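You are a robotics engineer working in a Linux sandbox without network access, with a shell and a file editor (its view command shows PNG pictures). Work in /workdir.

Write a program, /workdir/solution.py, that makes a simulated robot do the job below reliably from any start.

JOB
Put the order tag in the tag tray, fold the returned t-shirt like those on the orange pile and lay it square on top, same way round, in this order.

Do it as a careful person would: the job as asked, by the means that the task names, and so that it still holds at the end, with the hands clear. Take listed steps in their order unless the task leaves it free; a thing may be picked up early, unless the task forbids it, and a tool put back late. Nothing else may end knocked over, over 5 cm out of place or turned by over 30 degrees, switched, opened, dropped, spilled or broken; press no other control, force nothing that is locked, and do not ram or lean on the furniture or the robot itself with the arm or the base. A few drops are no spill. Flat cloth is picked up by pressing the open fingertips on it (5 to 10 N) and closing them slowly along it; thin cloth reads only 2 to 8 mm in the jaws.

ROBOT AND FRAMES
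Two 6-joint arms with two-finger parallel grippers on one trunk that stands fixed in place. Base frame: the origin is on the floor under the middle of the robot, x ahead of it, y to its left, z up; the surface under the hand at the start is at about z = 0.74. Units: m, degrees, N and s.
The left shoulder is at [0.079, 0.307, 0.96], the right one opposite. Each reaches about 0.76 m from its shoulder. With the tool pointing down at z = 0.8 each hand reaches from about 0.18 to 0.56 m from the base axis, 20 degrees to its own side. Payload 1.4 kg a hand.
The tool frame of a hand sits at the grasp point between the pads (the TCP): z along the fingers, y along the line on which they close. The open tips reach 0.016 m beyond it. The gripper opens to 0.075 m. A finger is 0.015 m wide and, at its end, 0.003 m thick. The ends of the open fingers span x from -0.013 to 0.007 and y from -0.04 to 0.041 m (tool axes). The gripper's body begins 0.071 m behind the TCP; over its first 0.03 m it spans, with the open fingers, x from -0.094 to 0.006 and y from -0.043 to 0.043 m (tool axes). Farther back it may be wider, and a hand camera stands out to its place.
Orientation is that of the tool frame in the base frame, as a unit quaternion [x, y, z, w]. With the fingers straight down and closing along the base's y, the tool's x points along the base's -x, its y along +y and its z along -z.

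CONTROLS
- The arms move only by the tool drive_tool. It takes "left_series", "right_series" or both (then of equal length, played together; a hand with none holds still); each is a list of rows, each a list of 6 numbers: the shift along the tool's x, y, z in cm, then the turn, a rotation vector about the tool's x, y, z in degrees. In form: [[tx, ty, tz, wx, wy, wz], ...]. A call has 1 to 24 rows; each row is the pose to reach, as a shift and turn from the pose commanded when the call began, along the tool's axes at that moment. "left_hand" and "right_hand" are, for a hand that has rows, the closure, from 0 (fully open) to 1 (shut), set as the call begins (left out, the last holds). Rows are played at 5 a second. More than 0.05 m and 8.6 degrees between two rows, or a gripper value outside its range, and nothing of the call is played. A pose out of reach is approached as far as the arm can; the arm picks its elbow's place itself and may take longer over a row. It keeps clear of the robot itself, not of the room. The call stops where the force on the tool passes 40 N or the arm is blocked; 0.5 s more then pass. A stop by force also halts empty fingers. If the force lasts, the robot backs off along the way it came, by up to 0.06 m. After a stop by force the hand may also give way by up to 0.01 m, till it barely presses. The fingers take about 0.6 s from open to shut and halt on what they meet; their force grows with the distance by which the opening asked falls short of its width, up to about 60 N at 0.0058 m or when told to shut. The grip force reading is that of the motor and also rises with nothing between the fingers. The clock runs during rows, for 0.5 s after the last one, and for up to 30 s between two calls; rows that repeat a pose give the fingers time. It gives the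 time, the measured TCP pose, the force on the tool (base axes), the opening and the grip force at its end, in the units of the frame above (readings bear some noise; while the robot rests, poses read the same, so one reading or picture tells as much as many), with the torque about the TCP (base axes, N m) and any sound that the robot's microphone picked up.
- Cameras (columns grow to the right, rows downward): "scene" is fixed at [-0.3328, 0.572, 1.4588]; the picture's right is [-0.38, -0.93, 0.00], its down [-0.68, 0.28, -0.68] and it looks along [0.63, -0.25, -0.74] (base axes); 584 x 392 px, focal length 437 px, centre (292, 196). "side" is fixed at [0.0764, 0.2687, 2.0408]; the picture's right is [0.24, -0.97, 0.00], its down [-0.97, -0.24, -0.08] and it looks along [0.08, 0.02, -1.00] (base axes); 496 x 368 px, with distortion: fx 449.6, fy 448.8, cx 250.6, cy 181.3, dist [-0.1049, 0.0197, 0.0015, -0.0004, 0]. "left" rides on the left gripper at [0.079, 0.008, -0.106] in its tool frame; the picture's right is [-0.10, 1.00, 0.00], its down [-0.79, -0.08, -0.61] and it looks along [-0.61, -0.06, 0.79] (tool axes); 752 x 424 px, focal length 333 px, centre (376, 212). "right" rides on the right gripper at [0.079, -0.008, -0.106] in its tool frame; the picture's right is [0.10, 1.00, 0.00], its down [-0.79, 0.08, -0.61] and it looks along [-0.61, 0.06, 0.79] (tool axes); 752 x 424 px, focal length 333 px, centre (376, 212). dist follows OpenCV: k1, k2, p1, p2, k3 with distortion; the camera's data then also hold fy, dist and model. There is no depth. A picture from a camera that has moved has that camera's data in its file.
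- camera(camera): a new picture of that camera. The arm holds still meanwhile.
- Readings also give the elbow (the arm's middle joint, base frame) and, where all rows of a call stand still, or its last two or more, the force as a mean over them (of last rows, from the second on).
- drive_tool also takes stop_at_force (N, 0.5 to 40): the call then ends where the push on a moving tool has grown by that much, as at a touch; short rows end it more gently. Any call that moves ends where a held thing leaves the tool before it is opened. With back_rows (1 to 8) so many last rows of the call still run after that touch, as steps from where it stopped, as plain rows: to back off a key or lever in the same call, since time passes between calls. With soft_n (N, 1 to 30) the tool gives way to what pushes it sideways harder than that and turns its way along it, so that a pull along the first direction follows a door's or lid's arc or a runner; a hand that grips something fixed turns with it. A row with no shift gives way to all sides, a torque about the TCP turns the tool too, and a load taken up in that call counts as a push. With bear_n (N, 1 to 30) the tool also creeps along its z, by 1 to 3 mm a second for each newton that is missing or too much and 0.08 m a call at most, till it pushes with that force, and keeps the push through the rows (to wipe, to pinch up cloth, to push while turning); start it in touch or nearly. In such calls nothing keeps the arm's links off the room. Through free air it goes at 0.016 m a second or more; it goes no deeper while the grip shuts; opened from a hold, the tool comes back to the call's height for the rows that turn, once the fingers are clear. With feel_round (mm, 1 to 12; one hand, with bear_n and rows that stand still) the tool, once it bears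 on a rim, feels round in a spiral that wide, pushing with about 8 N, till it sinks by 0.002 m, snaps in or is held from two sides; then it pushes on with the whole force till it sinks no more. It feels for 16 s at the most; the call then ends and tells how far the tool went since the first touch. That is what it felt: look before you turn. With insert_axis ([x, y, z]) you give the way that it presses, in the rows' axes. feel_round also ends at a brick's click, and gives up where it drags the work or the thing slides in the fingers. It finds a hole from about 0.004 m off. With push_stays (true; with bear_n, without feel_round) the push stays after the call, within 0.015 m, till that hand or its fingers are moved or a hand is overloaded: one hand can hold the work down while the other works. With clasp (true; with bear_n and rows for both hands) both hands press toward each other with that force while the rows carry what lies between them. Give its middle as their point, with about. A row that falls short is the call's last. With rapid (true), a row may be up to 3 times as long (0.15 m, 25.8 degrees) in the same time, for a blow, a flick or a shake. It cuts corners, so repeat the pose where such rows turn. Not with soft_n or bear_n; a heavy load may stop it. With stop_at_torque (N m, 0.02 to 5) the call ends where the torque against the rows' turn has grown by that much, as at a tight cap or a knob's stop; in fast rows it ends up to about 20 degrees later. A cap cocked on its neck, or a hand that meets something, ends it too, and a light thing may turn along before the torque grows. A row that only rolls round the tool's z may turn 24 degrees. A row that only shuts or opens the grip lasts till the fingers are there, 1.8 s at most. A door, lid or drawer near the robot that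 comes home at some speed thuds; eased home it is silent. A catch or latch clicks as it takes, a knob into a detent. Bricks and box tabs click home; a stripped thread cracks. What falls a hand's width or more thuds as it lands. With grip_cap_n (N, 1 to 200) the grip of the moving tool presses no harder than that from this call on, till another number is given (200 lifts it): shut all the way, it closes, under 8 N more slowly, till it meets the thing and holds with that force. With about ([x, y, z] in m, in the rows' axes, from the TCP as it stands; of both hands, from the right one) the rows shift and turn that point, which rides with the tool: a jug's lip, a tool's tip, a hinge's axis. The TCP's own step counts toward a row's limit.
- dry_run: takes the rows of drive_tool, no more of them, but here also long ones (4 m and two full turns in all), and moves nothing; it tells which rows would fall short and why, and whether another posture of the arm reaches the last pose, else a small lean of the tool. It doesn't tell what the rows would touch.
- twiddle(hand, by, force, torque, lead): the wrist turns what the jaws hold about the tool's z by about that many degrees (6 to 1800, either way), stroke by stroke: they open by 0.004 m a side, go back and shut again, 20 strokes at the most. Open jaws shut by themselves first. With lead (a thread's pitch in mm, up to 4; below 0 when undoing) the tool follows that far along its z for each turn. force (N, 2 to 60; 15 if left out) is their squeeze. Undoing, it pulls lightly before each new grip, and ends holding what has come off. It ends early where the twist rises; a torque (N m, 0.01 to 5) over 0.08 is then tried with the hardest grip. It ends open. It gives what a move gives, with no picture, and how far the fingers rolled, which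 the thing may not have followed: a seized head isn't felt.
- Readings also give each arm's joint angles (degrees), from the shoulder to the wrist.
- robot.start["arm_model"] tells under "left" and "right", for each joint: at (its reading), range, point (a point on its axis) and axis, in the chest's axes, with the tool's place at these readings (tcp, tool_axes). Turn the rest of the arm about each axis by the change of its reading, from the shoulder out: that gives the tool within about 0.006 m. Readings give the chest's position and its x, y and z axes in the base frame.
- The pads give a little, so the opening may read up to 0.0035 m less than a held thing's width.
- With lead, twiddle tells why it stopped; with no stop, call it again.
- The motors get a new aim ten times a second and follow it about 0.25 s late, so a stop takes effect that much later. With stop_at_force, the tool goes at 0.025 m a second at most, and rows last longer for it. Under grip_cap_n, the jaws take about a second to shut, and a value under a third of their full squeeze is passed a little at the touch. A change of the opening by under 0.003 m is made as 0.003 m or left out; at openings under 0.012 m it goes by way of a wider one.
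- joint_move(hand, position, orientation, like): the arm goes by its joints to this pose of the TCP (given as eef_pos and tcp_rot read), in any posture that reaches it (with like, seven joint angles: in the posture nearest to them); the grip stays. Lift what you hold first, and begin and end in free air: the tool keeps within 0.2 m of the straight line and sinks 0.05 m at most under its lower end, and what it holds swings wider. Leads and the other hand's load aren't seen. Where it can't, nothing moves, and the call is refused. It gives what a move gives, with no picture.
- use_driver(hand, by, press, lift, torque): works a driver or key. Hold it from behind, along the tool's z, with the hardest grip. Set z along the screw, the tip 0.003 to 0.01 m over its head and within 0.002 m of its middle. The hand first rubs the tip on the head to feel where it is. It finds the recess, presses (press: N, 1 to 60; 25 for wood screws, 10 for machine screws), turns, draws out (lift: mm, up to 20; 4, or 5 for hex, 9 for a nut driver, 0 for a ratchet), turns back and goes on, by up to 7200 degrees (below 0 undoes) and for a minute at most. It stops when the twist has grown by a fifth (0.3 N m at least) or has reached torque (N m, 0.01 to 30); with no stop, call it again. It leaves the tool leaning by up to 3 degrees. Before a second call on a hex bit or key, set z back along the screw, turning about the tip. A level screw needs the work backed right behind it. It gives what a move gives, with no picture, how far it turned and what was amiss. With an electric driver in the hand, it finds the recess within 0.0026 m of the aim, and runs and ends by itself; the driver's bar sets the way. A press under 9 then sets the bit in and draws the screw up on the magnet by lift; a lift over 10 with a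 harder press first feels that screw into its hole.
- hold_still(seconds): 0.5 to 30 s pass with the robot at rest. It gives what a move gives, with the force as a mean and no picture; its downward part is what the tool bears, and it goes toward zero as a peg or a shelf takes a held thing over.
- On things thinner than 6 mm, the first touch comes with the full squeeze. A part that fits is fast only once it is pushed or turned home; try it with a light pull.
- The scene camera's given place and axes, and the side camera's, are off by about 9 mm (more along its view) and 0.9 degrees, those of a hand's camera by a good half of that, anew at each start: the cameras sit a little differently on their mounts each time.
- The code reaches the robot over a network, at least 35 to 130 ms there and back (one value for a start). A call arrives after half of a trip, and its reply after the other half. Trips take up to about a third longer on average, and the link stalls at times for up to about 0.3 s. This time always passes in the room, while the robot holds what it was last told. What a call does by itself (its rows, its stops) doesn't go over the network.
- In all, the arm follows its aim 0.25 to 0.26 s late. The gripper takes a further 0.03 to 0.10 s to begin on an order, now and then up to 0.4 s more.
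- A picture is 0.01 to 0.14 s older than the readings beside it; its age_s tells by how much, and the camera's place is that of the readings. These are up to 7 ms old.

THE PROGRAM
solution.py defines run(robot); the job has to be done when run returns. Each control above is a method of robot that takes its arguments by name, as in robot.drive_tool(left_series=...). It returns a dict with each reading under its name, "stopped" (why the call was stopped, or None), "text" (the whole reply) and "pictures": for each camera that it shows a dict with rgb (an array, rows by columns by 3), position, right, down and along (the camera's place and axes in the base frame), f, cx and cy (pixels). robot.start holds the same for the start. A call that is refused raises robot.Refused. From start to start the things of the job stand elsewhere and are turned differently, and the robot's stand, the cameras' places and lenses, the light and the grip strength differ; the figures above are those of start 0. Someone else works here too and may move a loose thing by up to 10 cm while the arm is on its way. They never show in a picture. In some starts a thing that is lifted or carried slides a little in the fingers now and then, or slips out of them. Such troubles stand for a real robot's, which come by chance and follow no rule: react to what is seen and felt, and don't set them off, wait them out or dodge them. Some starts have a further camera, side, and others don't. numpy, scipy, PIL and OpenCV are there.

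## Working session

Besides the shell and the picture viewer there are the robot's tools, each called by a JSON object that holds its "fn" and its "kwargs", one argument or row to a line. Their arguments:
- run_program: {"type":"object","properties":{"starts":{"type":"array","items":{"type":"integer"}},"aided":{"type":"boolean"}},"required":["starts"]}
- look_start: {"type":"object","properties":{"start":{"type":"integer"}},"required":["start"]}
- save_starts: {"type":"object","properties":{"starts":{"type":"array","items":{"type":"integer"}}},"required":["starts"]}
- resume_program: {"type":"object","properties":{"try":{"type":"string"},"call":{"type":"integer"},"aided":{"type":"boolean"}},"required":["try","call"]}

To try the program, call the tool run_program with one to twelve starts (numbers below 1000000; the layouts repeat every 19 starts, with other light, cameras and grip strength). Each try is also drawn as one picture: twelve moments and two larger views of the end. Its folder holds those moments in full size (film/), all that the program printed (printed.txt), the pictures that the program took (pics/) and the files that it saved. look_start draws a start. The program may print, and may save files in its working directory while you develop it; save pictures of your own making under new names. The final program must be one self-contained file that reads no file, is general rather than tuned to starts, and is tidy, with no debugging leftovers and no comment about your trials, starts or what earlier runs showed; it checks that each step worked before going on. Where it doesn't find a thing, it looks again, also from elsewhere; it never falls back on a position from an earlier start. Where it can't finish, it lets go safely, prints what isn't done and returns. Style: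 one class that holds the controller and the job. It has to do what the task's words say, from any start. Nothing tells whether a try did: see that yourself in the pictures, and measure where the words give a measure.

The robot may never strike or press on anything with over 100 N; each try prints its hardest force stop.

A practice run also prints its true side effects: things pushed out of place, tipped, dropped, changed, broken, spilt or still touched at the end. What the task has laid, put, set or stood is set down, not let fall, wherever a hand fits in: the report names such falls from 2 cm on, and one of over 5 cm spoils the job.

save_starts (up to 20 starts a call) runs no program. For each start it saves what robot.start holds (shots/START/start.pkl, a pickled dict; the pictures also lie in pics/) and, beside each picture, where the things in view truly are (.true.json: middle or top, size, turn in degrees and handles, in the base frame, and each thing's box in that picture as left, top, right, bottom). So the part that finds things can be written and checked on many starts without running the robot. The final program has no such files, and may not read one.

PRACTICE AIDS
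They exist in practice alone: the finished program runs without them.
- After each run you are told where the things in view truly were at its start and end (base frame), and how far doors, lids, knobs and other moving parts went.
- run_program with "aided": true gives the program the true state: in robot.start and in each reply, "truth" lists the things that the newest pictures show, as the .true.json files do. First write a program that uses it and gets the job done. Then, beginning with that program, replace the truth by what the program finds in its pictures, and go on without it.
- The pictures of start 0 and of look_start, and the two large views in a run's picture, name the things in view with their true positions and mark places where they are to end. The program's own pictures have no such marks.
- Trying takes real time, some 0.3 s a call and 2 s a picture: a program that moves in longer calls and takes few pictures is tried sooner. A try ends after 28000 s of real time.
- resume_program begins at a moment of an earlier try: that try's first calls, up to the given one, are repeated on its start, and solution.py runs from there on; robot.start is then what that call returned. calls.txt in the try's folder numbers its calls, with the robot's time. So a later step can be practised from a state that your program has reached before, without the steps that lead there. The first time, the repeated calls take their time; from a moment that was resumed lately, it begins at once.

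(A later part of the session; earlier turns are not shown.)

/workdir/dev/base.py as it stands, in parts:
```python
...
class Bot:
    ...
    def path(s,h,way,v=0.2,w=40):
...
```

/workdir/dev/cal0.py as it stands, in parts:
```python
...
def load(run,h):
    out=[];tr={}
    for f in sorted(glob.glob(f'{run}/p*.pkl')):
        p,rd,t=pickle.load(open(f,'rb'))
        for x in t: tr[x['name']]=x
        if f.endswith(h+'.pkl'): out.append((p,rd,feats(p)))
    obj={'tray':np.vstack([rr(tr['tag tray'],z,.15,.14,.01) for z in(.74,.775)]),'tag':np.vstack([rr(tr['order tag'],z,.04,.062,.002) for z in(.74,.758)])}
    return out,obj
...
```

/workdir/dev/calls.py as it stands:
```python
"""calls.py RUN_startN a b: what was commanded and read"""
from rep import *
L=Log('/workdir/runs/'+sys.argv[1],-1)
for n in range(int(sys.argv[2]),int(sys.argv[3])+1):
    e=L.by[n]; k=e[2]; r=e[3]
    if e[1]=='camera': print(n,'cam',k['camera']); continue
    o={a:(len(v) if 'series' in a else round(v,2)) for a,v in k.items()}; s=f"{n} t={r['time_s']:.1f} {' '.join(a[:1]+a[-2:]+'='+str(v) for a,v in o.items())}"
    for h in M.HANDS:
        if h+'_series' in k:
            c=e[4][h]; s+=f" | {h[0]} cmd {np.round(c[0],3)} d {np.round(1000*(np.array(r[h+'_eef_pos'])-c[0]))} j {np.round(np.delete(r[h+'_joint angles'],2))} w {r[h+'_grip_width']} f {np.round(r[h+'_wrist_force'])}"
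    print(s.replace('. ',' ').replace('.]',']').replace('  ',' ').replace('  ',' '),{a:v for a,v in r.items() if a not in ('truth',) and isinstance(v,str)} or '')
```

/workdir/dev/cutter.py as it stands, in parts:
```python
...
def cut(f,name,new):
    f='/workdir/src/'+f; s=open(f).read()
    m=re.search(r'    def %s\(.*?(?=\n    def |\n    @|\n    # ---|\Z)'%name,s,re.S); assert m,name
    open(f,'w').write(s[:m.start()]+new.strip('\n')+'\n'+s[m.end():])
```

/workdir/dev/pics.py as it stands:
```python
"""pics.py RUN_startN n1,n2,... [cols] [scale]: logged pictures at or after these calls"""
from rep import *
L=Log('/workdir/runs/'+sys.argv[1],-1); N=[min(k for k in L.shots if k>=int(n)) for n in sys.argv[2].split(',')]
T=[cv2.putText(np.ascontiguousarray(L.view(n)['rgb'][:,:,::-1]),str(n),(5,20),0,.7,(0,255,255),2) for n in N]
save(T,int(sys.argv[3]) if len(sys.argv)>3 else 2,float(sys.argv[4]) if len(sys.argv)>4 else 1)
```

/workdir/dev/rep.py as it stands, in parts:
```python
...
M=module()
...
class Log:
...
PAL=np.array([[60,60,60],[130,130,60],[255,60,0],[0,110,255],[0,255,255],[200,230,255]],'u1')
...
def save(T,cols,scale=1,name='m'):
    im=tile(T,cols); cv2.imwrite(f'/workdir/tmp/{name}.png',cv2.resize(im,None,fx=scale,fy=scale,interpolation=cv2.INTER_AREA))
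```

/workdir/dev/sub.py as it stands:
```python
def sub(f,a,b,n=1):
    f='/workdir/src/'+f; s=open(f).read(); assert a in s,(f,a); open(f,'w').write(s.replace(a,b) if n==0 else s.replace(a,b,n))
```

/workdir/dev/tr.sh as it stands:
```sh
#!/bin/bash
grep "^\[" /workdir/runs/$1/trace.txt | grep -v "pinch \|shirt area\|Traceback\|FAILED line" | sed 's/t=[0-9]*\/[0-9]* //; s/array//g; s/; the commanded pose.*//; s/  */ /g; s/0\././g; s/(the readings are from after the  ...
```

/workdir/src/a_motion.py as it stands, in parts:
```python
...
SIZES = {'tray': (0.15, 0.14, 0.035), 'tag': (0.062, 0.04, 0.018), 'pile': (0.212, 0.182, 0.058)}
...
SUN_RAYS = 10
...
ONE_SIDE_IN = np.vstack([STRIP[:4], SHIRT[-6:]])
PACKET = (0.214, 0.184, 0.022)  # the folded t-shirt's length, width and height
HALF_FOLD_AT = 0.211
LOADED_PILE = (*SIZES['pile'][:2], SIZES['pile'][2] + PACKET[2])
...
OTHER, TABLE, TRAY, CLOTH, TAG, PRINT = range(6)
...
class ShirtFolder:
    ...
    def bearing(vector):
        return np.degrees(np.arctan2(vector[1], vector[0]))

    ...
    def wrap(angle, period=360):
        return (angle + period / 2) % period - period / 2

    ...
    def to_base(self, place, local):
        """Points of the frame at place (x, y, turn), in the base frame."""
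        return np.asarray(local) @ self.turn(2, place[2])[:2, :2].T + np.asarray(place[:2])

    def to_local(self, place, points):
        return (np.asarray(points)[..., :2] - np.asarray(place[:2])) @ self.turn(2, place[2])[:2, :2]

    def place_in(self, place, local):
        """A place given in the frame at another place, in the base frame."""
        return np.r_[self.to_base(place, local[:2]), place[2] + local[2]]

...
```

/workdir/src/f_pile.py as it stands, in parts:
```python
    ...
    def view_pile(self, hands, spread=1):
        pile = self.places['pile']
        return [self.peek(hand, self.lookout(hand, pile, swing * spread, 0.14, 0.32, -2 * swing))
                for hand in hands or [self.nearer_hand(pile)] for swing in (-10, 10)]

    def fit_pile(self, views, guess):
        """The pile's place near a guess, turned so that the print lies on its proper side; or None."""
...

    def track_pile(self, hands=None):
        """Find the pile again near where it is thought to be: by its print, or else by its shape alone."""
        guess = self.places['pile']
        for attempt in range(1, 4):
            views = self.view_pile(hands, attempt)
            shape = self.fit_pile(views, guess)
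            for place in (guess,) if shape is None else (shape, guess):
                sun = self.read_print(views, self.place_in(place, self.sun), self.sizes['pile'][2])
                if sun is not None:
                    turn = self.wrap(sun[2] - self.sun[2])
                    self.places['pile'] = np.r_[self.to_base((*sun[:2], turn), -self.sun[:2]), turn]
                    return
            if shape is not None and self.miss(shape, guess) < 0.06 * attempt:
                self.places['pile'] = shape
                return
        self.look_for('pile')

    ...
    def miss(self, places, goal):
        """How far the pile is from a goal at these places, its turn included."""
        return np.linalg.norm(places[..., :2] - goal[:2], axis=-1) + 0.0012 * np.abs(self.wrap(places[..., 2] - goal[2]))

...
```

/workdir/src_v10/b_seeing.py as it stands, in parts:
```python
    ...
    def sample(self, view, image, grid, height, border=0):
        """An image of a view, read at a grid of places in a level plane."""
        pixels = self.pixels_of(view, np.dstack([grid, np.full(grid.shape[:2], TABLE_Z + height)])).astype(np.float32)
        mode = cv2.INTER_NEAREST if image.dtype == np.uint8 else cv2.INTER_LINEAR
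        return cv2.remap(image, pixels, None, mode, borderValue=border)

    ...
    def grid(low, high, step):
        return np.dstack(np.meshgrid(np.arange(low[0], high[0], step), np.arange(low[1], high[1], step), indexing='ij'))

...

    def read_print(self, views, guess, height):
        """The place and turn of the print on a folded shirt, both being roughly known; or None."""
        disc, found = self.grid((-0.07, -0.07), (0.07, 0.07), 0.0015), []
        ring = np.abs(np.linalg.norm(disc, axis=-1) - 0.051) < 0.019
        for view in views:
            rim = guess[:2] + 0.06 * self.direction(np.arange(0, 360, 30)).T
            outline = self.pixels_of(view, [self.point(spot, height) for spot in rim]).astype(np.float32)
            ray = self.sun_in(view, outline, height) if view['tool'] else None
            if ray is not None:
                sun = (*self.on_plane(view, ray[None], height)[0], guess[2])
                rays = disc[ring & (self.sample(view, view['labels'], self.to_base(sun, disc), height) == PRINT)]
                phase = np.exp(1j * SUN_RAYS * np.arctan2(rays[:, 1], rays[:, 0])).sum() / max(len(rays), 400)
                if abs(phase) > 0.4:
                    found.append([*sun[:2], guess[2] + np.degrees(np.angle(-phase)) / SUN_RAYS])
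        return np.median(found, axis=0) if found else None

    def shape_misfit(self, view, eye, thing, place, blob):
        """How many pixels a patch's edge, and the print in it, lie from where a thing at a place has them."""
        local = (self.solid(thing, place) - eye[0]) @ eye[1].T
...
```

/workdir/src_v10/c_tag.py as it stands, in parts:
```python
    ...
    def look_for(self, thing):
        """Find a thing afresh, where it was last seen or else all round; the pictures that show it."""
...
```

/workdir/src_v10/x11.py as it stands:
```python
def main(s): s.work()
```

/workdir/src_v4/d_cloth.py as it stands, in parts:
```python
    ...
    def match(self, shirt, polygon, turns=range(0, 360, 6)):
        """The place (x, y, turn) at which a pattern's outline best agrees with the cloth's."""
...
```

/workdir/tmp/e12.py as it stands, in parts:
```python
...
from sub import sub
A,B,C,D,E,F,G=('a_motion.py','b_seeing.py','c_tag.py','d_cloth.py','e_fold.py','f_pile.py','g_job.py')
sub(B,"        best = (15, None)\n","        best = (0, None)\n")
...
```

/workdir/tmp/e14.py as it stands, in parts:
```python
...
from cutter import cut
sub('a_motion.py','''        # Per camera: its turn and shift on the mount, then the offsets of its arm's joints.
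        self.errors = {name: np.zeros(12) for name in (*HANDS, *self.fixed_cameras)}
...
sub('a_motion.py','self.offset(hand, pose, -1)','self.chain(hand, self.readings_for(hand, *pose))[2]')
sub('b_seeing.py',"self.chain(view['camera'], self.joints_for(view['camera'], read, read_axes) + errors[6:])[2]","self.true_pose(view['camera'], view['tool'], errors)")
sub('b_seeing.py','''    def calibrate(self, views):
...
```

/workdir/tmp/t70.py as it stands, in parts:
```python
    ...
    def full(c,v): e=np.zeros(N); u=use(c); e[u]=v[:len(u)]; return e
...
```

```bash
cd /workdir/dev; cat > ../tmp/t85.py <<'E'
import sys,re; sys.path.insert(0,'/workdir/dev')
from rep import *
D=pickle.load(open('/workdir/tmp/loaded.pkl','rb'))
b=Log('/workdir/runs/041_start85',-1).b
def read(views,guess,height,dbg=None):
    near,far=b.grid((-0.072,-0.072),(0.073,0.073),0.002),b.grid((-0.15,-0.15),(0.151,0.151),0.002)
    r=np.linalg.norm(near,axis=-1); ring=(np.abs(r-0.051)<0.019)*np.exp(1j*10*np.arctan2(near[...,1],near[...,0])); disc=(r<0.026)/(r<0.026).sum()
    ring/=np.abs(ring).sum(); out=[]
    for v in views:
        m=(b.sample(v,v['labels'],b.to_base(guess,far),height)==M.PRINT).astype(np.float32)
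        f=lambda k:cv2.filter2D(m,-1,k.astype(np.float32),borderType=cv2.BORDER_CONSTANT)
        R=f(ring.real)+1j*f(ring.imag); Dd=f(disc); s=np.abs(R)*Dd; i=np.unravel_index(s.argmax(),s.shape)
        out.append((b.to_base(guess,far[i]),R[i],Dd[i]))
    return out
for k,d in D.items():
    if k in('036_start56','037_start66'): continue
    b.errors=d['errors']; b.table=d['table']; b.sizes['pile']=M.LOADED_PILE; F=d['first']; b.sun=F['sun']
    o=read(F['views'],b.place_in(F['pile'],F['sun']),0.08)
    print(k,'first',' '.join(f"{np.round(1000*b.to_local(F['pile'],p)).astype(int)} {abs(R):.2f}/{D_:.1f} {np.degrees(np.angle(-R))/10+F['sun'][2]:.0f}" for p,R,D_ in o))
    s=[]
    for it in d['items'][:10]:
        if it['truth'] is None: continue
        T=it['truth'][0]; g=b.place_in(T,F['sun']); o=read(it['views'],g,0.08); sh=b.fit_pile(it['views'],it['guess'])
        s.append(f"[{np.degrees(np.angle(-sum(R for _,R,_ in o)))/10:.0f} {'/'.join(f'{100*abs(R):.0f}' for _,R,_ in o)} sh {'-' if sh is None else round(b.wrap(sh[2]-T[2]))} g {b.wrap(it['guess'][2]-T[2]):.0f}]")
    print('   ',' '.join(s))
E
OMP_NUM_THREADS=1 python ../tmp/t85.py
```

```text
034_start21 first [-47 -27] 0.11/0.9 -1 [-51 -29] 0.10/0.8 -0 [-55  -7] 0.10/1.0 -0 [-49  -7] 0.11/1.0 -2
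    [-0 10/11 sh 1 g -0] [-2 11/11 sh -10 g -8] [-2 11/11 sh -12 g -2] [-2 11/10 sh -12 g -3] [-2 10/10 sh -8 g -3] [-2 10/10 sh -7 g -2] [-1 10/9 sh -4 g -2] [-2 10/10 sh -5 g 1]
034_start22 first [-50   1] 0.09/1.0 -2 [-56  -3] 0.10/0.9 -3 [-57  15] 0.06/0.8 -2 [-54  11] 0.08/0.9 -2
    [1 7/8 sh -8 g -1] [1 7/9 sh -11 g -7] [1 9/10 sh -5 g -4] [2 10/10 sh -5 g 2] [1 10/10 sh 0 g -1] [1 10/11 sh -1 g -8] [1 9/11 sh -1 g 8] [1 10/11 sh -2 g -0] [1 10/10 sh -1 g 7] [1 9/10 sh 0 g -1]
034_start24 first [-56   6] 0.08/0.9 -3 [-60   2] 0.08/0.9 -4 [-62  28] 0.08/0.9 -1 [-60  24] 0.10/0.9 -1
    [1 8/9 sh -7 g -0] [1 9/11 sh -6 g 6] [0 10/10 sh -1 g -7] [-1 10/10 sh 5 g -7] [-1 10/10 sh 4 g -4] [-1 10/10 sh 4 g -4] [-1 10/9 sh 5 g -3] [-1 10/10 sh 3 g 2] [-0 10/10 sh 3 g 3]
034_start28 first [-36 -12] 0.10/0.8 -0 [-40 -16] 0.10/0.8 1 [-44   8] 0.09/0.9 -1 [-40   4] 0.10/0.9 -2
    [0 10/10 sh -6 g 1] [-0 10/10 sh -7 g -8] [1 10/10 sh -1 g -4] [0 10/10 sh 1 g -5] [0 10/10 sh 0 g 5] [1 10/10 sh 2 g 4] [1 10/10 sh 0 g 12] [1 10/10 sh 1 g 1] [2 10/10 sh 2 g 2]
036_start48 first [-35 -19] 0.09/1.0 1 [-39 -21] 0.10/1.0 -0 [-39  -3] 0.08/0.8 1 [-35  -3] 0.08/0.9 2
    [-2 9/9 sh -4 g -2] [-1 9/9 sh -2 g -2] [-1 9/9 sh -3 g -0] [-1 9/9 sh -2 g 0] [-1 9/10 sh -2 g 1] [-1 9/10 sh -4 g -1] [-1 8/10 sh -4 g -0] [-1 8/10 sh -4 g 2] [-1 8/10 sh -3 g 0]
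036_start49 first [-47  -8] 0.10/0.9 1 [-49 -10] 0.10/0.9 1 [-49   4] 0.10/0.8 0 [-47   4] 0.10/0.8 -0
    [-0 10/10 sh 1 g -1] [-1 10/10 sh -6 g -12] [-1 10/10 sh -6 g -6] [-1 10/10 sh 1 g -11] [-1 10/10 sh 1 g -5] [-1 10/10 sh 2 g -7] [-1 10/10 sh 3 g 5] [-1 10/10 sh 1 g -6] [-1 10/10 sh 1 g 3] [-1 10/10 sh 3 g 9]
036_start53 first [-48 -24] 0.10/0.9 -3 [-50 -22] 0.09/0.9 -3 [-48 -10] 0.09/0.9 -1 [-44 -12] 0.09/0.9 -2
    [1 10/10 sh 2 g 1] [2 9/9 sh -6 g -9] [2 9/10 sh -5 g 3] [2 10/10 sh -6 g 1] [2 10/9 sh 6 g -10] [2 10/10 sh 3 g -2] [0 10/10 sh 1 g -5] [1 10/10 sh 2 g -2] [2 9/10 sh 6 g 4] [1 10/10 sh 4 g 2]
037_start59 first [-58 -23] 0.08/0.8 -9 [-63 -24] 0.07/0.9 -9 [-63 -14] 0.08/0.8 -8 [-61 -12] 0.09/0.8 -8
    [8 7/7 sh -16 g -3] [7 8/8 sh -6 g -10] [7 7/8 sh -13 g -6] [8 6/6 sh -15 g -4] [8 7/7 sh -14 g 4] [7 7/7 sh -17 g -3] [7 7/7 sh -16 g -2] [8 7/7 sh -16 g -5] [8 7/7 sh -15 g -0] [7 7/7 sh -15 g -0]
037_start60 first [-36 -24] 0.09/0.8 2 [-40 -26] 0.07/0.8 3 [-40 -12] 0.10/0.9 2 [-38 -14] 0.11/0.9 1
    [0 11/11 sh -4 g 1] [-0 10/11 sh -1 g -6] [-1 11/10 sh 2 g -3] [-1 10/10 sh 3 g -3] [-1 9/8 sh 5 g -5] [-1 10/9 sh 4 g -1] [-1 10/8 sh 4 g -3] [-0 9/8 sh 4 g -3] [-0 10/8 sh 4 g -10] [-0 10/8 sh 4 g -1]
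037_start68 first [-42   3] 0.10/1.0 1 [-46   1] 0.09/1.0 -0 [-42  21] 0.10/0.9 4 [-40  19] 0.10/0.9 4
    [1 9/10 sh -7 g -1] [1 10/10 sh -5 g -5] [0 11/11 sh 1 g -4] [-0 11/11 sh 0 g -4] [-1 11/11 sh 0 g 1] [-0 11/11 sh 1 g -2] [-1 11/10 sh 0 g -3] [-0 11/11 sh 0 g -1] [-1 11/11 sh -1 g -1] [-0 10/11 sh 0 g -3]
037_start70 first [-44  -7] 0.09/1.0 1 [-50 -11] 0.08/0.9 0 [-50   9] 0.08/0.8 1 [-48   5] 0.10/0.5 1
    [1 9/8 sh 7 g 2] [2 9/10 sh -7 g 6] [2 9/9 sh -6 g -3] [2 9/9 sh 6 g -2] [2 9/9 sh 3 g -1] [1 8/8 sh 5 g -1] [1 8/8 sh 1 g 0] [1 9/8 sh 1 g 1] [2 9/8 sh 3 g -8] [2 8/8 sh 2 g 1]
037_start75 first [-37 -12] 0.10/0.9 5 [-41 -16] 0.09/1.0 3 [-43  10] 0.06/0.6 8 [-36   4] 0.08/0.7 7
    [-1 10/9 sh 8 g -1] [2 7/8 sh 0 g 1] [2 8/9 sh 2 g 1] [1 8/10 sh 2 g 1] [0 9/10 sh 5 g -3] [-0 10/10 sh 4 g -3] [-1 9/9 sh 4 g -0] [-1 9/9 sh 3 g -1] [-1 9/9 sh 7 g 0] [-1 9/8 sh 3 g 1]
041_start78 first [-44  -1] 0.09/0.9 5 [-46  -3] 0.09/0.9 5 [-50  12] 0.09/1.0 9 [-46  11] 0.10/1.0 8
    [-1 10/9 sh 9 g 1] [2 9/10 sh 6 g 4] [-4 10/10 sh 5 g -8] [-7 10/9 sh 9 g -20] [-8 9/8 sh 10 g -3]
041_start81 first [-51  10] 0.08/0.8 4 [-53   8] 0.08/0.8 3 [-51  16] 0.07/0.7 4 [-51  14] 0.08/0.3 5
    [2 8/8 sh -16 g 2] [2 9/8 sh 3 g 4] [3 7/7 sh -7 g 1] [1 6/4 sh 2 g -2]
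041_start89 first [-50  -8] 0.09/0.9 1 [-56 -10] 0.08/0.9 0 [-54   0] 0.08/0.9 5 [-50  -2] 0.09/1.0 4
    [-1 9/9 sh 3 g 1] [2 9/10 sh 1 g -10] [1 10/10 sh 3 g -7] [1 10/9 sh 5 g -6]
041_start94 first [-38 -13] 0.11/0.9 -4 [-42 -17] 0.09/0.9 -4 [-46  -3] 0.11/1.0 2 [-42  -5] 0.12/0.7 -0
    [3 11/12 sh -12 g 0] [-9 11/9 sh -7 g -38] [15 7/6 sh -37 g -3]
```

```bash
cd /workdir/dev; rm ../tmp/loaded.pkl.tmp 2>/dev/null; OMP_NUM_THREADS=1 python calls.py 041_start94 470 487 | cut -c1-125;  OMP_NUM_THREADS=1 python calls.py 041_start81 702 730 | cut -c1-125; cd ..; dev/tr.sh 041_start83 190 | grep -vE "pinch|shirt|grasp|width|lay" | head -60
```

```text
470 t=701.8 rid=1 res=5 rnd=0.2 | r cmd [ 0.395 -0.167 0.847] d [-1 1 3] j [ 24 32 94 53 89 -20] w 0.0599 f [0 1 0] 
471 t=703.0 res=3 | r cmd [ 0.396 -0.168 0.813] d [-1 -0 3] j [ 24 35 96 47 89 -21] w 0.0599 f [0 1 3] 
472 t=703.7 res=1 | r cmd [ 0.396 -0.167 0.807] d [-1 -0 4] j [ 24 36 97 46 89 -21] w 0.0599 f [1 2 9] 
473 t=704.5 res=1 | r cmd [ 0.396 -0.167 0.801] d [-1 0 8] j [ 24 36 97 46 89 -21] w 0.0599 f [ 1 1 16] 
474 t=705.2 res=1 | r cmd [ 0.396 -0.167 0.797] d [-1 -0 11] j [ 24 36 97 46 89 -21] w 0.0599 f [ 1 2 23] 
475 t=706.2 res=2 | r cmd [ 0.395 -0.147 0.798] d [ -1 -15 12] j [ 26 37 95 48 92 -20] w 0.0592 f [ 3 -5 22] 
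476 t=707.1 res=2 | r cmd [ 0.394 -0.127 0.798] d [ -0 -31 14] j [ 28 39 92 51 96 -19] w 0.0588 f [ 4 -9 20] 
477 t=708.0 res=2 | r cmd [ 0.393 -0.107 0.797] d [ -4 -37 16] j [ 31 41 89 54 97 -17] w 0.0588 f [ 3 -9 23] 
478 t=709.1 res=2 | r cmd [ 0.392 -0.086 0.797] d [ -9 -37 15] j [ 33 43 85 56 97 -14] w 0.0592 f [ 0 -7 18] 
479 t=710.1 res=2 | r cmd [ 0.392 -0.066 0.795] d [-13 -40 18] j [ 36 46 81 60 96 -12] w 0.0592 f [ 1 -9 20] 
480 t=711.0 res=2 | r cmd [ 0.393 -0.046 0.793] d [-16 -42 19] j [ 37 49 76 63 96 -10] w 0.0592 f [ 0 -8 18] 
481 t=712.0 res=2 | r cmd [ 0.394 -0.026 0.791] d [-19 -45 21] j [39 52 70 66 95 -9] w 0.0592 f [-1 -9 20] 
482 t=712.9 res=2 | r cmd [ 0.396 -0.006 0.79 ] d [-21 -47 22] j [41 56 63 71 95 -7] w 0.0592 f [-1 -9 20] 
483 t=713.9 res=2 | r cmd [0.399 0.014 0.789] d [-24 -48 23] j [42 61 54 75 94 -6] w 0.0592 f [ -1 -11 20] 
484 t=714.8 res=2 | r cmd [0.402 0.034 0.789] d [-25 -47 23] j [44 67 42 81 93 -4] w 0.0592 f [ -3 -10 19] 
485 t=716.0 res=2 | r cmd [0.406 0.053 0.787] d [-23 -47 29] j [45 73 28 88 92 -4] w 0.0599 f [4 4 8] {'stopped': 'stopped in
486 t=716.7 res=1 | r cmd [0.382 0.006 0.816] d [ 0 0 -0] j [45 73 28 88 92 -4] w 0.0599 f [2 3 8] {'stops so far': '1, the h
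487 t=718.2 res=5 | r cmd [0.382 0.005 0.897] d [-2 -1 -6] j [45 53 47 79 93 -4] w 0.0599 f [ 0 -1 -2] {'stops so far': '1, t
702 t=1049.2 rid=1 res=5 rnd=0.2 | r cmd [ 0.502 -0.564 0.848] d [2 3 1] j [-30 61 42 64 93 5] w 0.0602 f [ 1 -1 1] 
703 t=1050.5 res=3 | r cmd [ 0.5 -0.567 0.816] d [1 2 2] j [-30 61 48 58 93 4] w 0.0602 f [ 2 -1 3] 
704 t=1051.2 res=1 | r cmd [ 0.5 -0.567 0.81 ] d [1 2 5] j [-30 62 48 57 93 4] w 0.0602 f [-3 1 8] 
705 t=1052.0 res=1 | r cmd [ 0.5 -0.567 0.804] d [1 1 8] j [-30 62 49 56 93 4] w 0.0602 f [ 1 -0 16] 
706 t=1052.8 res=1 | r cmd [ 0.5 -0.567 0.8 ] d [ 1 2 12] j [-30 61 50 56 93 4] w 0.0602 f [ 1 1 19] 
707 t=1053.6 res=1 | r cmd [ 0.5 -0.567 0.798] d [ 1 1 13] j [-30 61 50 55 93 4] w 0.0602 f [ 1 0 21] 
708 t=1054.5 res=2 | r cmd [ 0.491 -0.549 0.797] d [ 11 -12 14] j [-30 58 57 50 94 4] w 0.0602 f [ 0 -3 20] 
709 t=1055.6 res=2 | r cmd [ 0.482 -0.531 0.795] d [ 19 -26 16] j [-28 53 65 43 96 5] w 0.0597 f [-2 -6 18] 
710 t=1056.6 res=2 | r cmd [ 0.473 -0.513 0.792] d [ 26 -39 18] j [-28 50 72 37 99 6] w 0.0597 f [ -0 -10 20] 
711 t=1057.5 res=2 | r cmd [ 0.464 -0.495 0.79 ] d [ 33 -39 19] j [-26 47 78 33 99 8] w 0.0597 f [ 1 -8 19] 
712 t=1058.5 res=2 | r cmd [ 0.455 -0.477 0.788] d [ 42 -42 20] j [-25 46 80 33 98 9] w 0.0597 f [ 2 -10 22] 
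713 t=1059.5 res=2 | r cmd [ 0.445 -0.459 0.788] d [ 48 -41 19] j [-23 44 84 32 97 10] w 0.0597 f [ 2 -9 23] 
714 t=1060.4 res=2 | r cmd [ 0.435 -0.442 0.788] d [ 53 -40 18] j [-22 43 86 32 97 10] w 0.0597 f [ 4 -10 24] 
715 t=1061.4 res=2 | r cmd [ 0.425 -0.425 0.79 ] d [ 56 -39 15] j [-20 42 88 33 97 11] w 0.0599 f [ 4 -10 24] 
716 t=1062.4 res=2 | r cmd [ 0.415 -0.408 0.79 ] d [ 55 -36 13] j [-18 39 92 32 96 11] w 0.0599 f [ 6 -10 24] 
717 t=1063.5 res=2 | r cmd [ 0.404 -0.391 0.792] d [ 54 -35 12] j [-16 36 97 31 96 11] w 0.0599 f [ 6 -10 25] 
718 t=1064.4 res=2 | r cmd [ 0.394 -0.373 0.794] d [ 54 -33 11] j [-14 34 102 30 96 12] w 0.0599 f [ 7 -9 25] 
719 t=1065.4 res=2 | r cmd [ 0.383 -0.356 0.795] d [ 54 -31 10] j [-12 31 105 29 96 13] w 0.0602 f [ 6 -11 24] 
720 t=1066.4 res=2 | r cmd [ 0.373 -0.339 0.797] d [ 52 -26 8] j [ -9 29 109 28 96 15] w 0.0599 f [ 6 -10 24] 
721 t=1067.3 res=2 | r cmd [ 0.362 -0.322 0.798] d [ 50 -24 8] j [ -6 26 113 28 96 16] w 0.0599 f [ 5 -10 23] 
722 t=1068.4 res=2 | r cmd [ 0.352 -0.305 0.799] d [ 49 -22 8] j [ -4 24 116 28 96 18] w 0.0599 f [ 7 -8 24] 
723 t=1069.5 res=2 | r cmd [ 0.341 -0.288 0.8 ] d [ 48 -19 7] j [ -1 22 119 27 96 19] w 0.0599 f [ 7 -8 23] 
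724 t=1070.5 res=2 | r cmd [ 0.331 -0.271 0.801] d [ 48 -18 7] j [ 3 20 121 26 96 21] w 0.0602 f [ 9 -9 23] 
725 t=1071.4 res=2 | r cmd [ 0.32 -0.254 0.801] d [ 45 -15 6] j [ 6 19 124 27 96 23] w 0.0602 f [ 6 -8 24] 
726 t=1072.4 res=2 | r cmd [ 0.309 -0.237 0.803] d [ 43 -13 4] j [ 10 18 126 27 97 26] w 0.0602 f [ 8 -10 24] 
727 t=1073.4 res=2 | r cmd [ 0.299 -0.22 0.804] d [ 41 -11 4] j [ 14 16 127 27 97 28] w 0.0599 f [ 6 -8 24] 
728 t=1074.4 res=2 | r cmd [ 0.292 -0.207 0.806] d [38 -9 4] j [ 16 15 128 28 96 30] w 0.0599 f [ 7 -10 22] 
729 t=1075.7 res=4 | r cmd [ 0.331 -0.217 0.805] d [ 8 -2 5] j [ 13 22 119 37 92 27] w 0.0599 f [ 1 -4 18] 
730 t=1077.3 res=5 | r cmd [ 0.331 -0.217 0.888] d [ 0 -1 -1] j [ 13 14 110 55 91 27] w 0.0602 f [-0 -0 -1] 
[0] STEP survey
[49] STEP put_tag_in_tray
[77] STEP fold_and_pile
[85] pile guess [6.6800e-01 5.1000e-02 7.7853e+01] seen [6.5100e-01 4.8000e-02 7.8444e+01] [6.61e-01 6.50e-02 7.70e+01] [[1.0, -1.0, 2.0], [6.0, -5.0, -1.0]]
[97] pile to [ .46 .66 78.444]
[123] drag left [.596 .068 .811] [.57 .38 .813] tilt [30, 22, 16, 14, 12] [6, 13, 16, 22, 20, 14, 16, 16, 18, 19, 20, 21, 20, 23, 21, 23, 23, 22, 24, 24, 22, 22]
[127] pile guess [ .625 .362 78.444] seen [ .624 .359 66.295] [ .634 .374 66. ] [[-1.0, -1.0, 1.0], [3.0, -3.0, -1.0]]
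[154] drag left [.59 .342 .812] [.432 .635 .813] tilt [18, 10, 4, 2, 8] [5, 12, 14, 23, 22, 20, 20, 18, 19, 20, 22, 26, 22, 24, 26, 22, 24, 22, 24, 23, 22, 21, 22]
[158] pile guess [ .466 .653 78.432] seen [ .463 .664 77.364] [ .468 .676 77. ] [[-4.0, -13.0, 2.0], [-2.0, -8.0, -1.0]]
[158] SLID True [ .003 .004 -1.08 ]
[367] FLAT [6.74000e-01 1.01000e-01 1.51363e+02]
[440] STRIP
[466] PACKET False [ .608 .159 -24.211 .201 .194] out .013 sun [-.052 -.014 1.693]
[491] PACKET True [ .547 .185 -29.792 .203 .192] out .01 sun [-5.200e-02 -1.000e-03 -1.487e+00]
[495] pile guess [ .463 .664 77.364] seen [ .462 .663 77.545] [ .468 .676 77. ] [[-4.0, -13.0, 2.0], [-2.0, -8.0, -1.0]]
[495] pile to [ .329 .31 -29.792]
[527] drag left [.434 .626 .813] [.305 .347 .813] tilt [8, 0, 0, 0, 0] [4, 8, 16, 20, 21, 22, 21, 21, 22, 21, 24, 24, 23, 24, 24, 23, 27, 24, 23, 27, 22, 24, 21, 23, 23, 20, 22, 21]
[543] pile guess [ .33 .383 -29.685] seen [5.06000e-01 1.93000e-01 3.31892e+02] [ .35 .345 19. ] [[-.0, -7.0, 2.0], [2.0, -1.0, .0]]
[568] SHORT left cmd [.322 .305 .748] read [.399 .283 .759] 18.72 [11.5, -7.0, 21.8]
[570] SHORT left cmd [.398 .283 .839] read [.346 .295 .82 ] 18.565 [.9, .0, -.6]
[570] drag left [.506 .193 .813] [.329 .31 .813] tilt [0, 0, 0, 0, 0] [0, 1, 0, 1, 0, 1, 1, 2, 5, 10, 15, 22, 22, 24, 22, 22, 24, 22, 22, 22, 23, 22, 22]
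[574] pile guess [4.05000e-01 2.76000e-01 3.29462e+02] seen [3.97000e-01 2.77000e-01 3.16163e+02] [ .293 .404 32. ] [[-16.0, -8.0, 1.0], [-14.0, -7.0, -3.0]]
[591] pile guess [3.41000e-01 2.20000e-01 3.16163e+02] seen [3.86000e-01 2.69000e-01 3.20791e+02] [ .287 .401 22. ] [[-14.0, -7.0, 7.0], [-12.0, -7.0, 4.0]]
[609] pile guess [3.36000e-01 2.07000e-01 3.20791e+02] seen [3.59000e-01 2.46000e-01 3.33978e+02] [ .287 .401 22. ] [[-14.0, -7.0, 7.0], [-12.0, -7.0, 4.0]]
[623] pile guess [3.70000e-01 3.14000e-01 3.49776e+02] seen [3.8100e-01 2.8100e-01 3.3151e+02] [ .287 .401 22. ] [[-14.0, -7.0, 7.0], [-12.0, -7.0, 4.0]]
[637] pile guess [3.32000e-01 2.20000e-01 3.29365e+02] seen [3.64000e-01 2.56000e-01 3.25511e+02] [ .282 .402 17. ] [[-9.0, -11.0, 12.0], [-7.0, -1.0, 9.0]]
[650] pile guess [3.33000e-01 2.25000e-01 3.23375e+02] seen [3.64000e-01 2.53000e-01 3.23193e+02] [ .282 .402 17. ] [[-9.0, -11.0, 12.0], [-7.0, -1.0, 9.0]]
[663] pile guess [3.33000e-01 2.24000e-01 3.21057e+02] seen [3.66000e-01 2.53000e-01 3.22397e+02] [ .282 .402 17. ] [[-9.0, -11.0, 12.0], [-7.0, -1.0, 9.0]]
[691] drag left [.366 .253 .813] [.329 .31 .813] tilt [0, 0, 0, 0, 0] [2, 0, 2, 2, 2, 2, 3, 3, 8, 16, 23, 27, 22, 24, 22, 24, 21, 22, 10, 24, 24, 19, 25, 18]
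[695] pile guess [3.260e-01 3.100e-01 3.302e+02] seen [3.22000e-01 3.11000e-01 3.45787e+02] [ .269 .456 3. ] [[-23.0, -1.0, 1.0], [-24.0, -9.0, 7.0]]
[695] SLID True [-8.00000e-03 1.00000e-03 3.75579e+02]
[703] pile guess [3.22000e-01 3.11000e-01 3.45787e+02] seen [3.46000e-01 3.19000e-01 3.37336e+02] [ .27 .457 3. ] [[-24.0, -1.0, 1.0], [-25.0, -1.0, 7.0]]
[711] EMPTY ['left', 'right']
[717] EMPTY ['left', 'right']
[723] EMPTY ['left', 'right']
[753] PACKET False [ .278 .453 -45.123 .156 .249] out .031 sun [-.039 -.031 2.155]
[753] SETDOWN {'left': False, 'right': False}
[755] STEP fold_and_pile
[763] pile guess [3.46000e-01 3.19000e-01 3.37336e+02] seen [3.37000e-01 3.17000e-01 3.43933e+02] [ .273 .457 3. ] [[-26.0, -8.0, 9.0], [-27.0, -9.0, 7.0]]
[787] pile to [ .42 .7 343.933]
[811] STOP stopped in row 2 (left hand): the force on the tool passed its limit at 48 N 
[811] SHORT left cmd [.555 .327 .727] read [.49 .327 .764] 15.675 [-5.3, .2, 2.6]
[813] drag left [.328 .32 .813] [.51 .323 .813] tilt [0, 0, 0, 0, 0] [1, 1, 0, 0, 0, 0, 0, 1, 2, 6, 21, 17, 14, 14, 14, 17, 19, 18, 19, 22, 19, 3]
[817] pile guess [4.84000e-01 3.22000e-01 3.43197e+02] seen [4.68000e-01 3.07000e-01 3.50759e+02] [ .273 .457 3. ] [[-26.0, -8.0, 9.0], [-27.0, -9.0, 7.0]]
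[841] STOP stopped in row 2 (left hand): the force on the tool passed its limit at 50 N 
[841] SHORT left cmd [.544 .462 .737] read [.522 .449 .773] 6.909 [3.4, -.6, 12.2]
[843] drag left [.407 .306 .813] [.5 .433 .813] tilt [0, 0, 0, 0, 0] [1, 1, 0, 1, 1, 0, 1, 1, 2, 3, 11, 22, 21, 22, 20, 19, 16, 20, 20, 20, 20, 12]
[847] pile guess [ .575 .433 351.555] seen [ .551 .413 332.052] [ .273 .457 3. ] [[-26.0, -8.0, 9.0], [-27.0, -9.0, 7.0]]
[862] pile guess [ .569 .431 316.579] seen [ .589 .411 315.902] [ .273 .457 3. ] [[-26.0, -8.0, 9.0], [-27.0, -9.0, 7.0]]
[897] drag left [.552 .388 .813] [.398 .663 .813] tilt [8, 4, 2, 4, 8] [1, 0, -1, 1, 0, 0, 1, 4, 5, 11, 16, 20, 24, 20, 21, 22, 23, 20, 22, 21, 21, 24, 20, 24, 21, 22, 21, 24, 21, 20, 20]
[901] pile guess [ .434 .685 343.905] seen [ .392 .682 357.27 ] [ .273 .457 3. ] [[-26.0, -8.0, 9.0], [-27.0, -9.0, 7.0]]
[916] pile guess [ .39 .701 358.62 ] seen [ .388 .685 356.577] [ .302 .47 6. ] [[-59.0, 27.0, -22.0], [-59.0, 27.0, -23.0]]
[931] pile guess [ .386 .704 357.927] seen [ .389 .684 355.447] [ .311 .478 74. ] [[-63.0, 49.0, -36.0], [-63.0, 48.0, -38.0]]
[945] pile guess [ .42 .673 343.208] seen [ .39 .683 355.734] [ .311 .478 74. ] [[-63.0, 49.0, -36.0], [-63.0, 48.0, -38.0]]
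[960] pile guess [ .388 .699 361.002] seen [ .388 .689 36.063] [ .303 .48 85. ] [[-54.0, 52.0, -47.0], [-54.0, 51.0, -49.0]]
[975] pile guess [ .418 .681 346.732] seen [ .404 .703 347.838] [ .303 .48 85. ] [[-54.0, 52.0, -47.0], [-54.0, 51.0, -49.0]]
[975] SLID True [-1.600e-02 3.000e-03 3.904e+00]
[999] fetch
[1002] STOP stopped in row 2 (left hand): the force on the tool passed its limit at 53 N 
[1002] SHORT left cmd [.376 .408 .77 ] read [.356 .418 .809] 3.324 [-.2, .3, 1.0]
```

```bash
cd /workdir/dev; OMP_NUM_THREADS=1 python pics.py 041_start83 529,531,533,535,537,539 3 0.6
```

```text
(no output)
```

View /workdir/tmp/m.png

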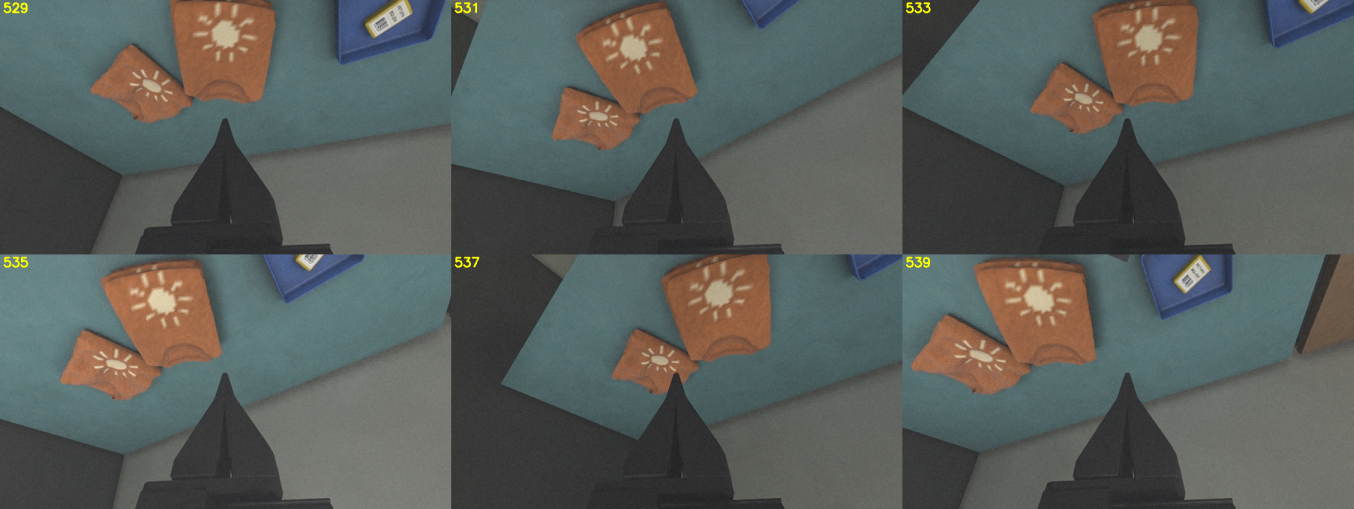

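```bash
cd /workdir; rm tmp/loaded.pkl; cp -r src src_v11; cd dev; cat sub.py cutter.py; cat > ../tmp/e1.py <<'E'
from sub import sub
from cutter import cut
cut('b_seeing.py','read_print','''    def read_print(self, views, guess, height):
        """The place of the print on a folded shirt, near a guess, with the nearest turn that its rays allow; or None."""
        near, far = (self.grid((-half, -half), (half + 0.001, half + 0.001), 0.002) for half in (0.072, 0.2))
        radii, angles = np.linalg.norm(near, axis=-1), SUN_RAYS * np.arctan2(near[..., 1], near[..., 0])
        ring, disc = np.abs(radii - 0.051) < 0.019, radii < 0.026
        kernels = np.float32([ring * np.cos(angles) / ring.sum(), ring * np.sin(angles) / ring.sum(), disc / disc.sum()])
        likely, found = np.exp(-(far ** 2).sum(axis=-1) / 0.15 ** 2), []
        for view in views:
            printed = np.float32(self.sample(view, view['labels'], self.to_base(guess, far), height) == PRINT)
            cos, sin, filled = (cv2.filter2D(printed, -1, kernel, borderType=cv2.BORDER_CONSTANT).ravel() for kernel in kernels)
            best = (np.hypot(cos, sin) * filled * likely.ravel()).argmax()
            if np.hypot(cos[best], sin[best]) > 0.04 and filled[best] > 0.25:
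                found.append([*far.reshape(-1, 2)[best], cos[best], sin[best]])
        if 2 * len(found) <= len(views) or np.ptp(found, axis=0)[:2].max() > 0.05:
            return None
        mean = np.mean(found, axis=0)
        return self.place_in(guess, (*mean[:2], self.bearing(-mean[2:]) / SUN_RAYS))
''')
cut('f_pile.py','fit_pile','''    def table_within(self, views, place):
        """How much table the pictures show where the pile would hide it at a place."""
        spots = self.to_base(place, self.grid((-0.1, -0.085), (0.101, 0.086), 0.005))
        return np.mean([self.sample(view, view['labels'], spots, height) == TABLE
                        for view in views for height in (0.012, SIZES['pile'][2])])
''')
cut('f_pile.py','track_pile','''    def track_pile(self, hands=None):
        """Find the pile again by the print on its top, near where it is thought to be, or else by a search."""
        guess = self.places['pile']
        for attempt in range(1, 4):
            views = self.view_pile(hands, attempt)
            sun = self.read_print(views, self.place_in(guess, self.sun), self.sizes['pile'][2])
            if sun is not None:
                turns = self.wrap(sun[2] - self.sun[2] + 360 / SUN_RAYS * np.arange(-2, 3))
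                self.places['pile'] = min(
                    (np.r_[self.to_base((*sun[:2], turn), -self.sun[:2]), turn] for turn in turns),
                    key=lambda place: self.table_within(views, place) + 0.15 * self.miss(place, guess))
                return
        self.look_for('pile')
''')
sub('a_motion.py','PACKET = (0.214, 0.184, 0.022)','PACKET = (0.222, 0.186, 0.03)')
E
PYTHONPATH=. python ../tmp/e1.py; cd ..; ./mk.sh src/x11.py; cd dev; cat > ../tmp/t86.py <<'E'
"""replay track_pile"""
import sys,re; sys.path.insert(0,'/workdir/dev')
from rep import *
for d in sys.argv[1:]:
    d='/workdir/runs/'+d
    L=Log(d,-1); b=L.b; b.sizes=dict(M.SIZES); b.sun=np.array(M.PILE_SUN); out=[]; last=None
    def truth(ns):
        for n in ns[::-1]:
            T=sorted([t for t in L.by[n][3].get('truth') or [] if t['name'].startswith('folded')],key=lambda t:-t['centre'][2])
            if T and T[0]['centre'][2]>.785: return np.array([*T[0]['centre'][:2],T[0]['yaw']+90])
    for l in open(d+'/trace.txt'):
        m=re.match(r'\[(\d+)\] \S+ pile guess \[(.*?)\] seen \[(.*?)\]',l)
        if m and len(out)<16:
            n=int(m[1]); ns=[k for k in L.shots if n-3<=k<=n][-2:]; V=[L.view(k) for k in ns]; T=truth(ns)
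            g=b.places['pile']=np.array(m[2].split(),float); b.view_pile=lambda *a:V; b.look_for=lambda t:b.places.update(pile=np.full(3,np.nan))
            b.track_pile(); p=last=b.places['pile']
            if T is None: continue
            w=[b.table_within(V,np.r_[b.to_base((*b.to_base(p,b.sun[:2]),p[2]+t),-b.sun[:2]),p[2]+t]) for t in(0,-36,36)] if np.isfinite(p[0]) else [0,0,0]
            out.append(f"{1000*np.linalg.norm(p[:2]-T[:2]):.0f}mm {b.wrap(p[2]-T[2]):.0f}° ({100*w[0]:.0f}/{100*min(w[1:]):.0f})")
        m=re.match(r'\[(\d+)\] \S+ INSPECT (\w+) \[(.*?)\]',l)
        if m:
            n=int(m[1]); V=[L.view(k) for k in [k for k in L.shots if k<=n][-4:]]; b.sizes['pile']=M.LOADED_PILE
            s=b.read_print(V,b.place_in(last,M.PILE_SUN),M.LOADED_PILE[2])
            if s is not None: b.sun=np.r_[b.to_local(last,s),b.wrap(s[2]-last[2])]
            out.append(f'LOAD {b.sun if s is not None else None} was [{m[3]}]')
    print(d[-11:],'; '.join(out))
E
OMP_NUM_THREADS=1 python ../tmp/t86.py 041_start{76,78,81,83,89,94} > ../tmp/o1.txt & OMP_NUM_THREADS=1 python ../tmp/t86.py 037_start{59,60,66,68,70,75} 036_start56; wait; cat ../tmp/o1.txt
```

```text
def sub(f,a,b,n=1):
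    f='/workdir/src/'+f; s=open(f).read(); assert a in s,(f,a); open(f,'w').write(s.replace(a,b) if n==0 else s.replace(a,b,n))
import re
def cut(f,name,new):
    f='/workdir/src/'+f; s=open(f).read()
    m=re.search(r'    def %s\(.*?(?=\n    def |\n    @|\n    # ---|\Z)'%name,s,re.S); assert m,name
    open(f,'w').write(s[:m.start()]+new.strip('\n')+'\n'+s[m.end():])
037_start59 23mm -1° (1/14); 20mm -1° (1/15); 19mm -0° (1/15); 20mm -1° (1/16); 18mm -1° (1/15); 19mm -1° (1/15); 18mm -0° (1/15); 18mm -0° (1/16); 17mm -1° (1/16); 17mm -0° (1/16); 18mm -0° (2/14); 19mm -0° (2/15); 20mm -0° (2/15); 17mm -0° (1/16); 19mm 0° (2/14); 18mm -0° (1/15); LOAD None was [-0.064 -0.02  -8.059]
037_start60 23mm 0° (1/14); 22mm 0° (0/11); 23mm 0° (1/14); 21mm -0° (1/15); 20mm 0° (1/15); 22mm 0° (1/15); 19mm -0° (1/15); 16mm -1° (1/14); 16mm -0° (1/11); 15mm -1° (1/11); 14mm -1° (1/11); 14mm -1° (0/11); LOAD [-0.042 -0.018  2.356] was [-0.04  -0.018  2.389]; 13mm 0° (0/7); 16mm 0° (0/10); 17mm -1° (1/10)
037_start66 7mm 1° (0/13); 6mm 1° (0/13); 7mm 1° (1/14); 5mm 0° (1/14); 7mm 0° (1/14); 7mm 0° (1/14); 6mm 0° (1/14); 6mm -0° (1/12); 7mm 0° (0/11); 8mm 1° (0/11); 4mm 1° (0/9); 7mm -0° (0/9); LOAD [-0.045 -0.011  8.349] was [-0.125 -0.01   0.   ]; nanmm nan° (0/0); nanmm nan° (0/0); nanmm nan° (0/0)
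037_start68 33mm -2° (1/14); 20mm -2° (1/12); 20mm -2° (1/14); 18mm -1° (1/14); 15mm -1° (1/11); 15mm -1° (1/11); 14mm -1° (1/11); LOAD [-0.046  0.011  2.795] was [-0.044  0.009  2.137]; 11mm 1° (0/8); 15mm -0° (1/11); 20mm -1° (1/11); 23mm -1° (1/9); 25mm -2° (1/9); 24mm -1° (1/9); 28mm -1° (1/9); 27mm -1° (1/9)
037_start70 11mm 2° (1/14); 11mm 2° (0/11); 14mm 2° (2/15); 12mm 1° (2/14); 13mm 1° (2/15); 13mm 2° (2/15); 9mm 1° (0/11); 10mm 1° (1/8); 10mm 1° (1/10); 11mm 2° (1/4); 10mm 1° (0/9); 10mm 1° (0/9); 10mm 2° (2/8); 11mm 1° (0/9); LOAD [-0.05  -0.002  1.672] was [-0.05  -0.009  0.868]; 9mm 1° (1/4)
037_start75 28mm -0° (1/13); 12mm -1° (0/11); 10mm -1° (0/10); 7mm -0° (0/8); 7mm 0° (0/9); 8mm -1° (0/9); 8mm -0° (0/8); 9mm -2° (0/9); LOAD [-0.043 -0.004  5.813] was [-0.041 -0.016  3.839]; 13mm -3° (1/5); 8mm -0° (0/4); 11mm -1° (0/6); 15mm -1° (0/7); 18mm -2° (0/8); 22mm -2° (1/9); 23mm -3° (1/9)
036_start56 29mm -1° (1/12); 44mm -33° (5/7); LOAD None was [-0.089  0.019 -7.374]
041_start76 7mm 2° (1/9); 7mm 2° (1/8); 8mm 1° (1/12); 12mm 0° (2/3)
041_start78 7mm 1° (1/14); 7mm 1° (1/14); 10mm 1° (1/9); 15mm 1° (3/13); 11mm 1° (1/11); LOAD [-0.05   0.008  6.919] was [-4.50e-02  5.00e-03  6.49e+00]; 9mm -1° (1/13); 8mm 2° (1/7); 16mm -5° (2/7); 23mm -8° (4/8); 25mm -8° (4/7)
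041_start81 5mm 1° (1/14); 4mm 1° (1/14); 4mm 1° (1/14); 10mm 1° (0/4); 15mm 1° (0/4); 14mm 1° (0/4); LOAD [-0.053  0.016  4.489] was [-0.057  0.012  4.54 ]; 4mm 2° (0/4); 8mm 2° (0/5); 7mm 3° (0/3); nanmm nan° (0/0)
041_start83 21mm 2° (1/8); 17mm 0° (0/11); 12mm 0° (1/8); 12mm 0° (1/8); 15mm 1° (1/11); nanmm nan° (0/0); nanmm nan° (0/0); nanmm nan° (0/0); nanmm nan° (0/0); nanmm nan° (0/0); nanmm nan° (0/0); nanmm nan° (0/0); nanmm nan° (0/0); 39mm -37° (1/0); nanmm nan° (0/0); nanmm nan° (0/0)
041_start89 5mm 1° (1/13); 5mm 1° (1/13); 5mm 0° (0/11); 9mm 0° (1/12); 14mm 1° (2/9); 15mm 1° (3/8); 12mm 1° (1/9); LOAD [-0.055 -0.002  2.962] was [-0.054 -0.006  2.523]; 12mm -1° (1/6); 9mm 2° (1/10); 9mm 1° (1/13); 9mm 1° (2/12)
041_start94 19mm 1° (0/11); 20mm 1° (1/11); 9mm 1° (1/10); 9mm -0° (1/5); 10mm -0° (1/5); LOAD [-0.045 -0.005 -0.958] was [-0.044 -0.007 -1.917]; 9mm 2° (1/4); 32mm 26° (1/2); 21mm -22° (1/1)
```

```bash
cd /workdir/dev; grep -n "INSPECT" ../runs/037_start59/trace.txt; cat > ../tmp/t87.py <<'E'
import sys,re; sys.path.insert(0,'/workdir/dev')
from rep import *
T=[]
for d,ns in (('037_start59',None),('041_start81',[838,840,839,841]),('041_start83',[529,531])):
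    L=Log('/workdir/runs/'+d,-1); b=L.b
    if ns is None:
        n=[int(re.match(r'\[(\d+)',l)[1]) for l in open('/workdir/runs/'+d+'/trace.txt') if 'INSPECT' in l][0]; ns=[k for k in L.shots if k<=n][-4:]
    for n in ns:
        if n not in L.shots: continue
        v=L.view(n); t=sorted([t for t in v['truth'] if t['name'].startswith('folded')],key=lambda t:-t['centre'][2])[0]; P=(*t['centre'][:2],t['yaw']+90)
        s=b.read_print([v],b.place_in(P,M.PILE_SUN),.088 if d[-2:]!='83' else .058); print(d,n,None if s is None else np.r_[b.to_local(P,s),s[2]-P[2]])
        T+=[v['rgb'][:,:,::-1],PAL[v['labels']]]
    if d[-2:]=='83':
        V=[L.view(529),L.view(531)]; b.sizes=dict(M.SIZES); b.sun=np.array(M.PILE_SUN); b.places['pile']=np.array([.33,.383,-29.7]); b.view_pile=lambda *a:V; b.track_pile(); print(b.places['pile'])
save(T,4,.45)
E
OMP_NUM_THREADS=1 python ../tmp/t87.py
```

```text
113:[781] t=1146/3895 INSPECT False [-0.064 -0.02  -8.059]
037_start59 774 [-0.07  -0.02  -9.821]
037_start59 776 [-0.072 -0.02  -9.884]
037_start59 778 [-0.07  -0.02  -9.167]
037_start59 781 [-0.072 -0.018 -8.871]
041_start81 839 [-0.056 -0.006  4.369]
041_start81 841 None
041_start83 529 [-0.066 -0.002  0.357]
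041_start83 531 [-0.066  0.     0.85 ]
[ 0.337  0.34  19.577]
```

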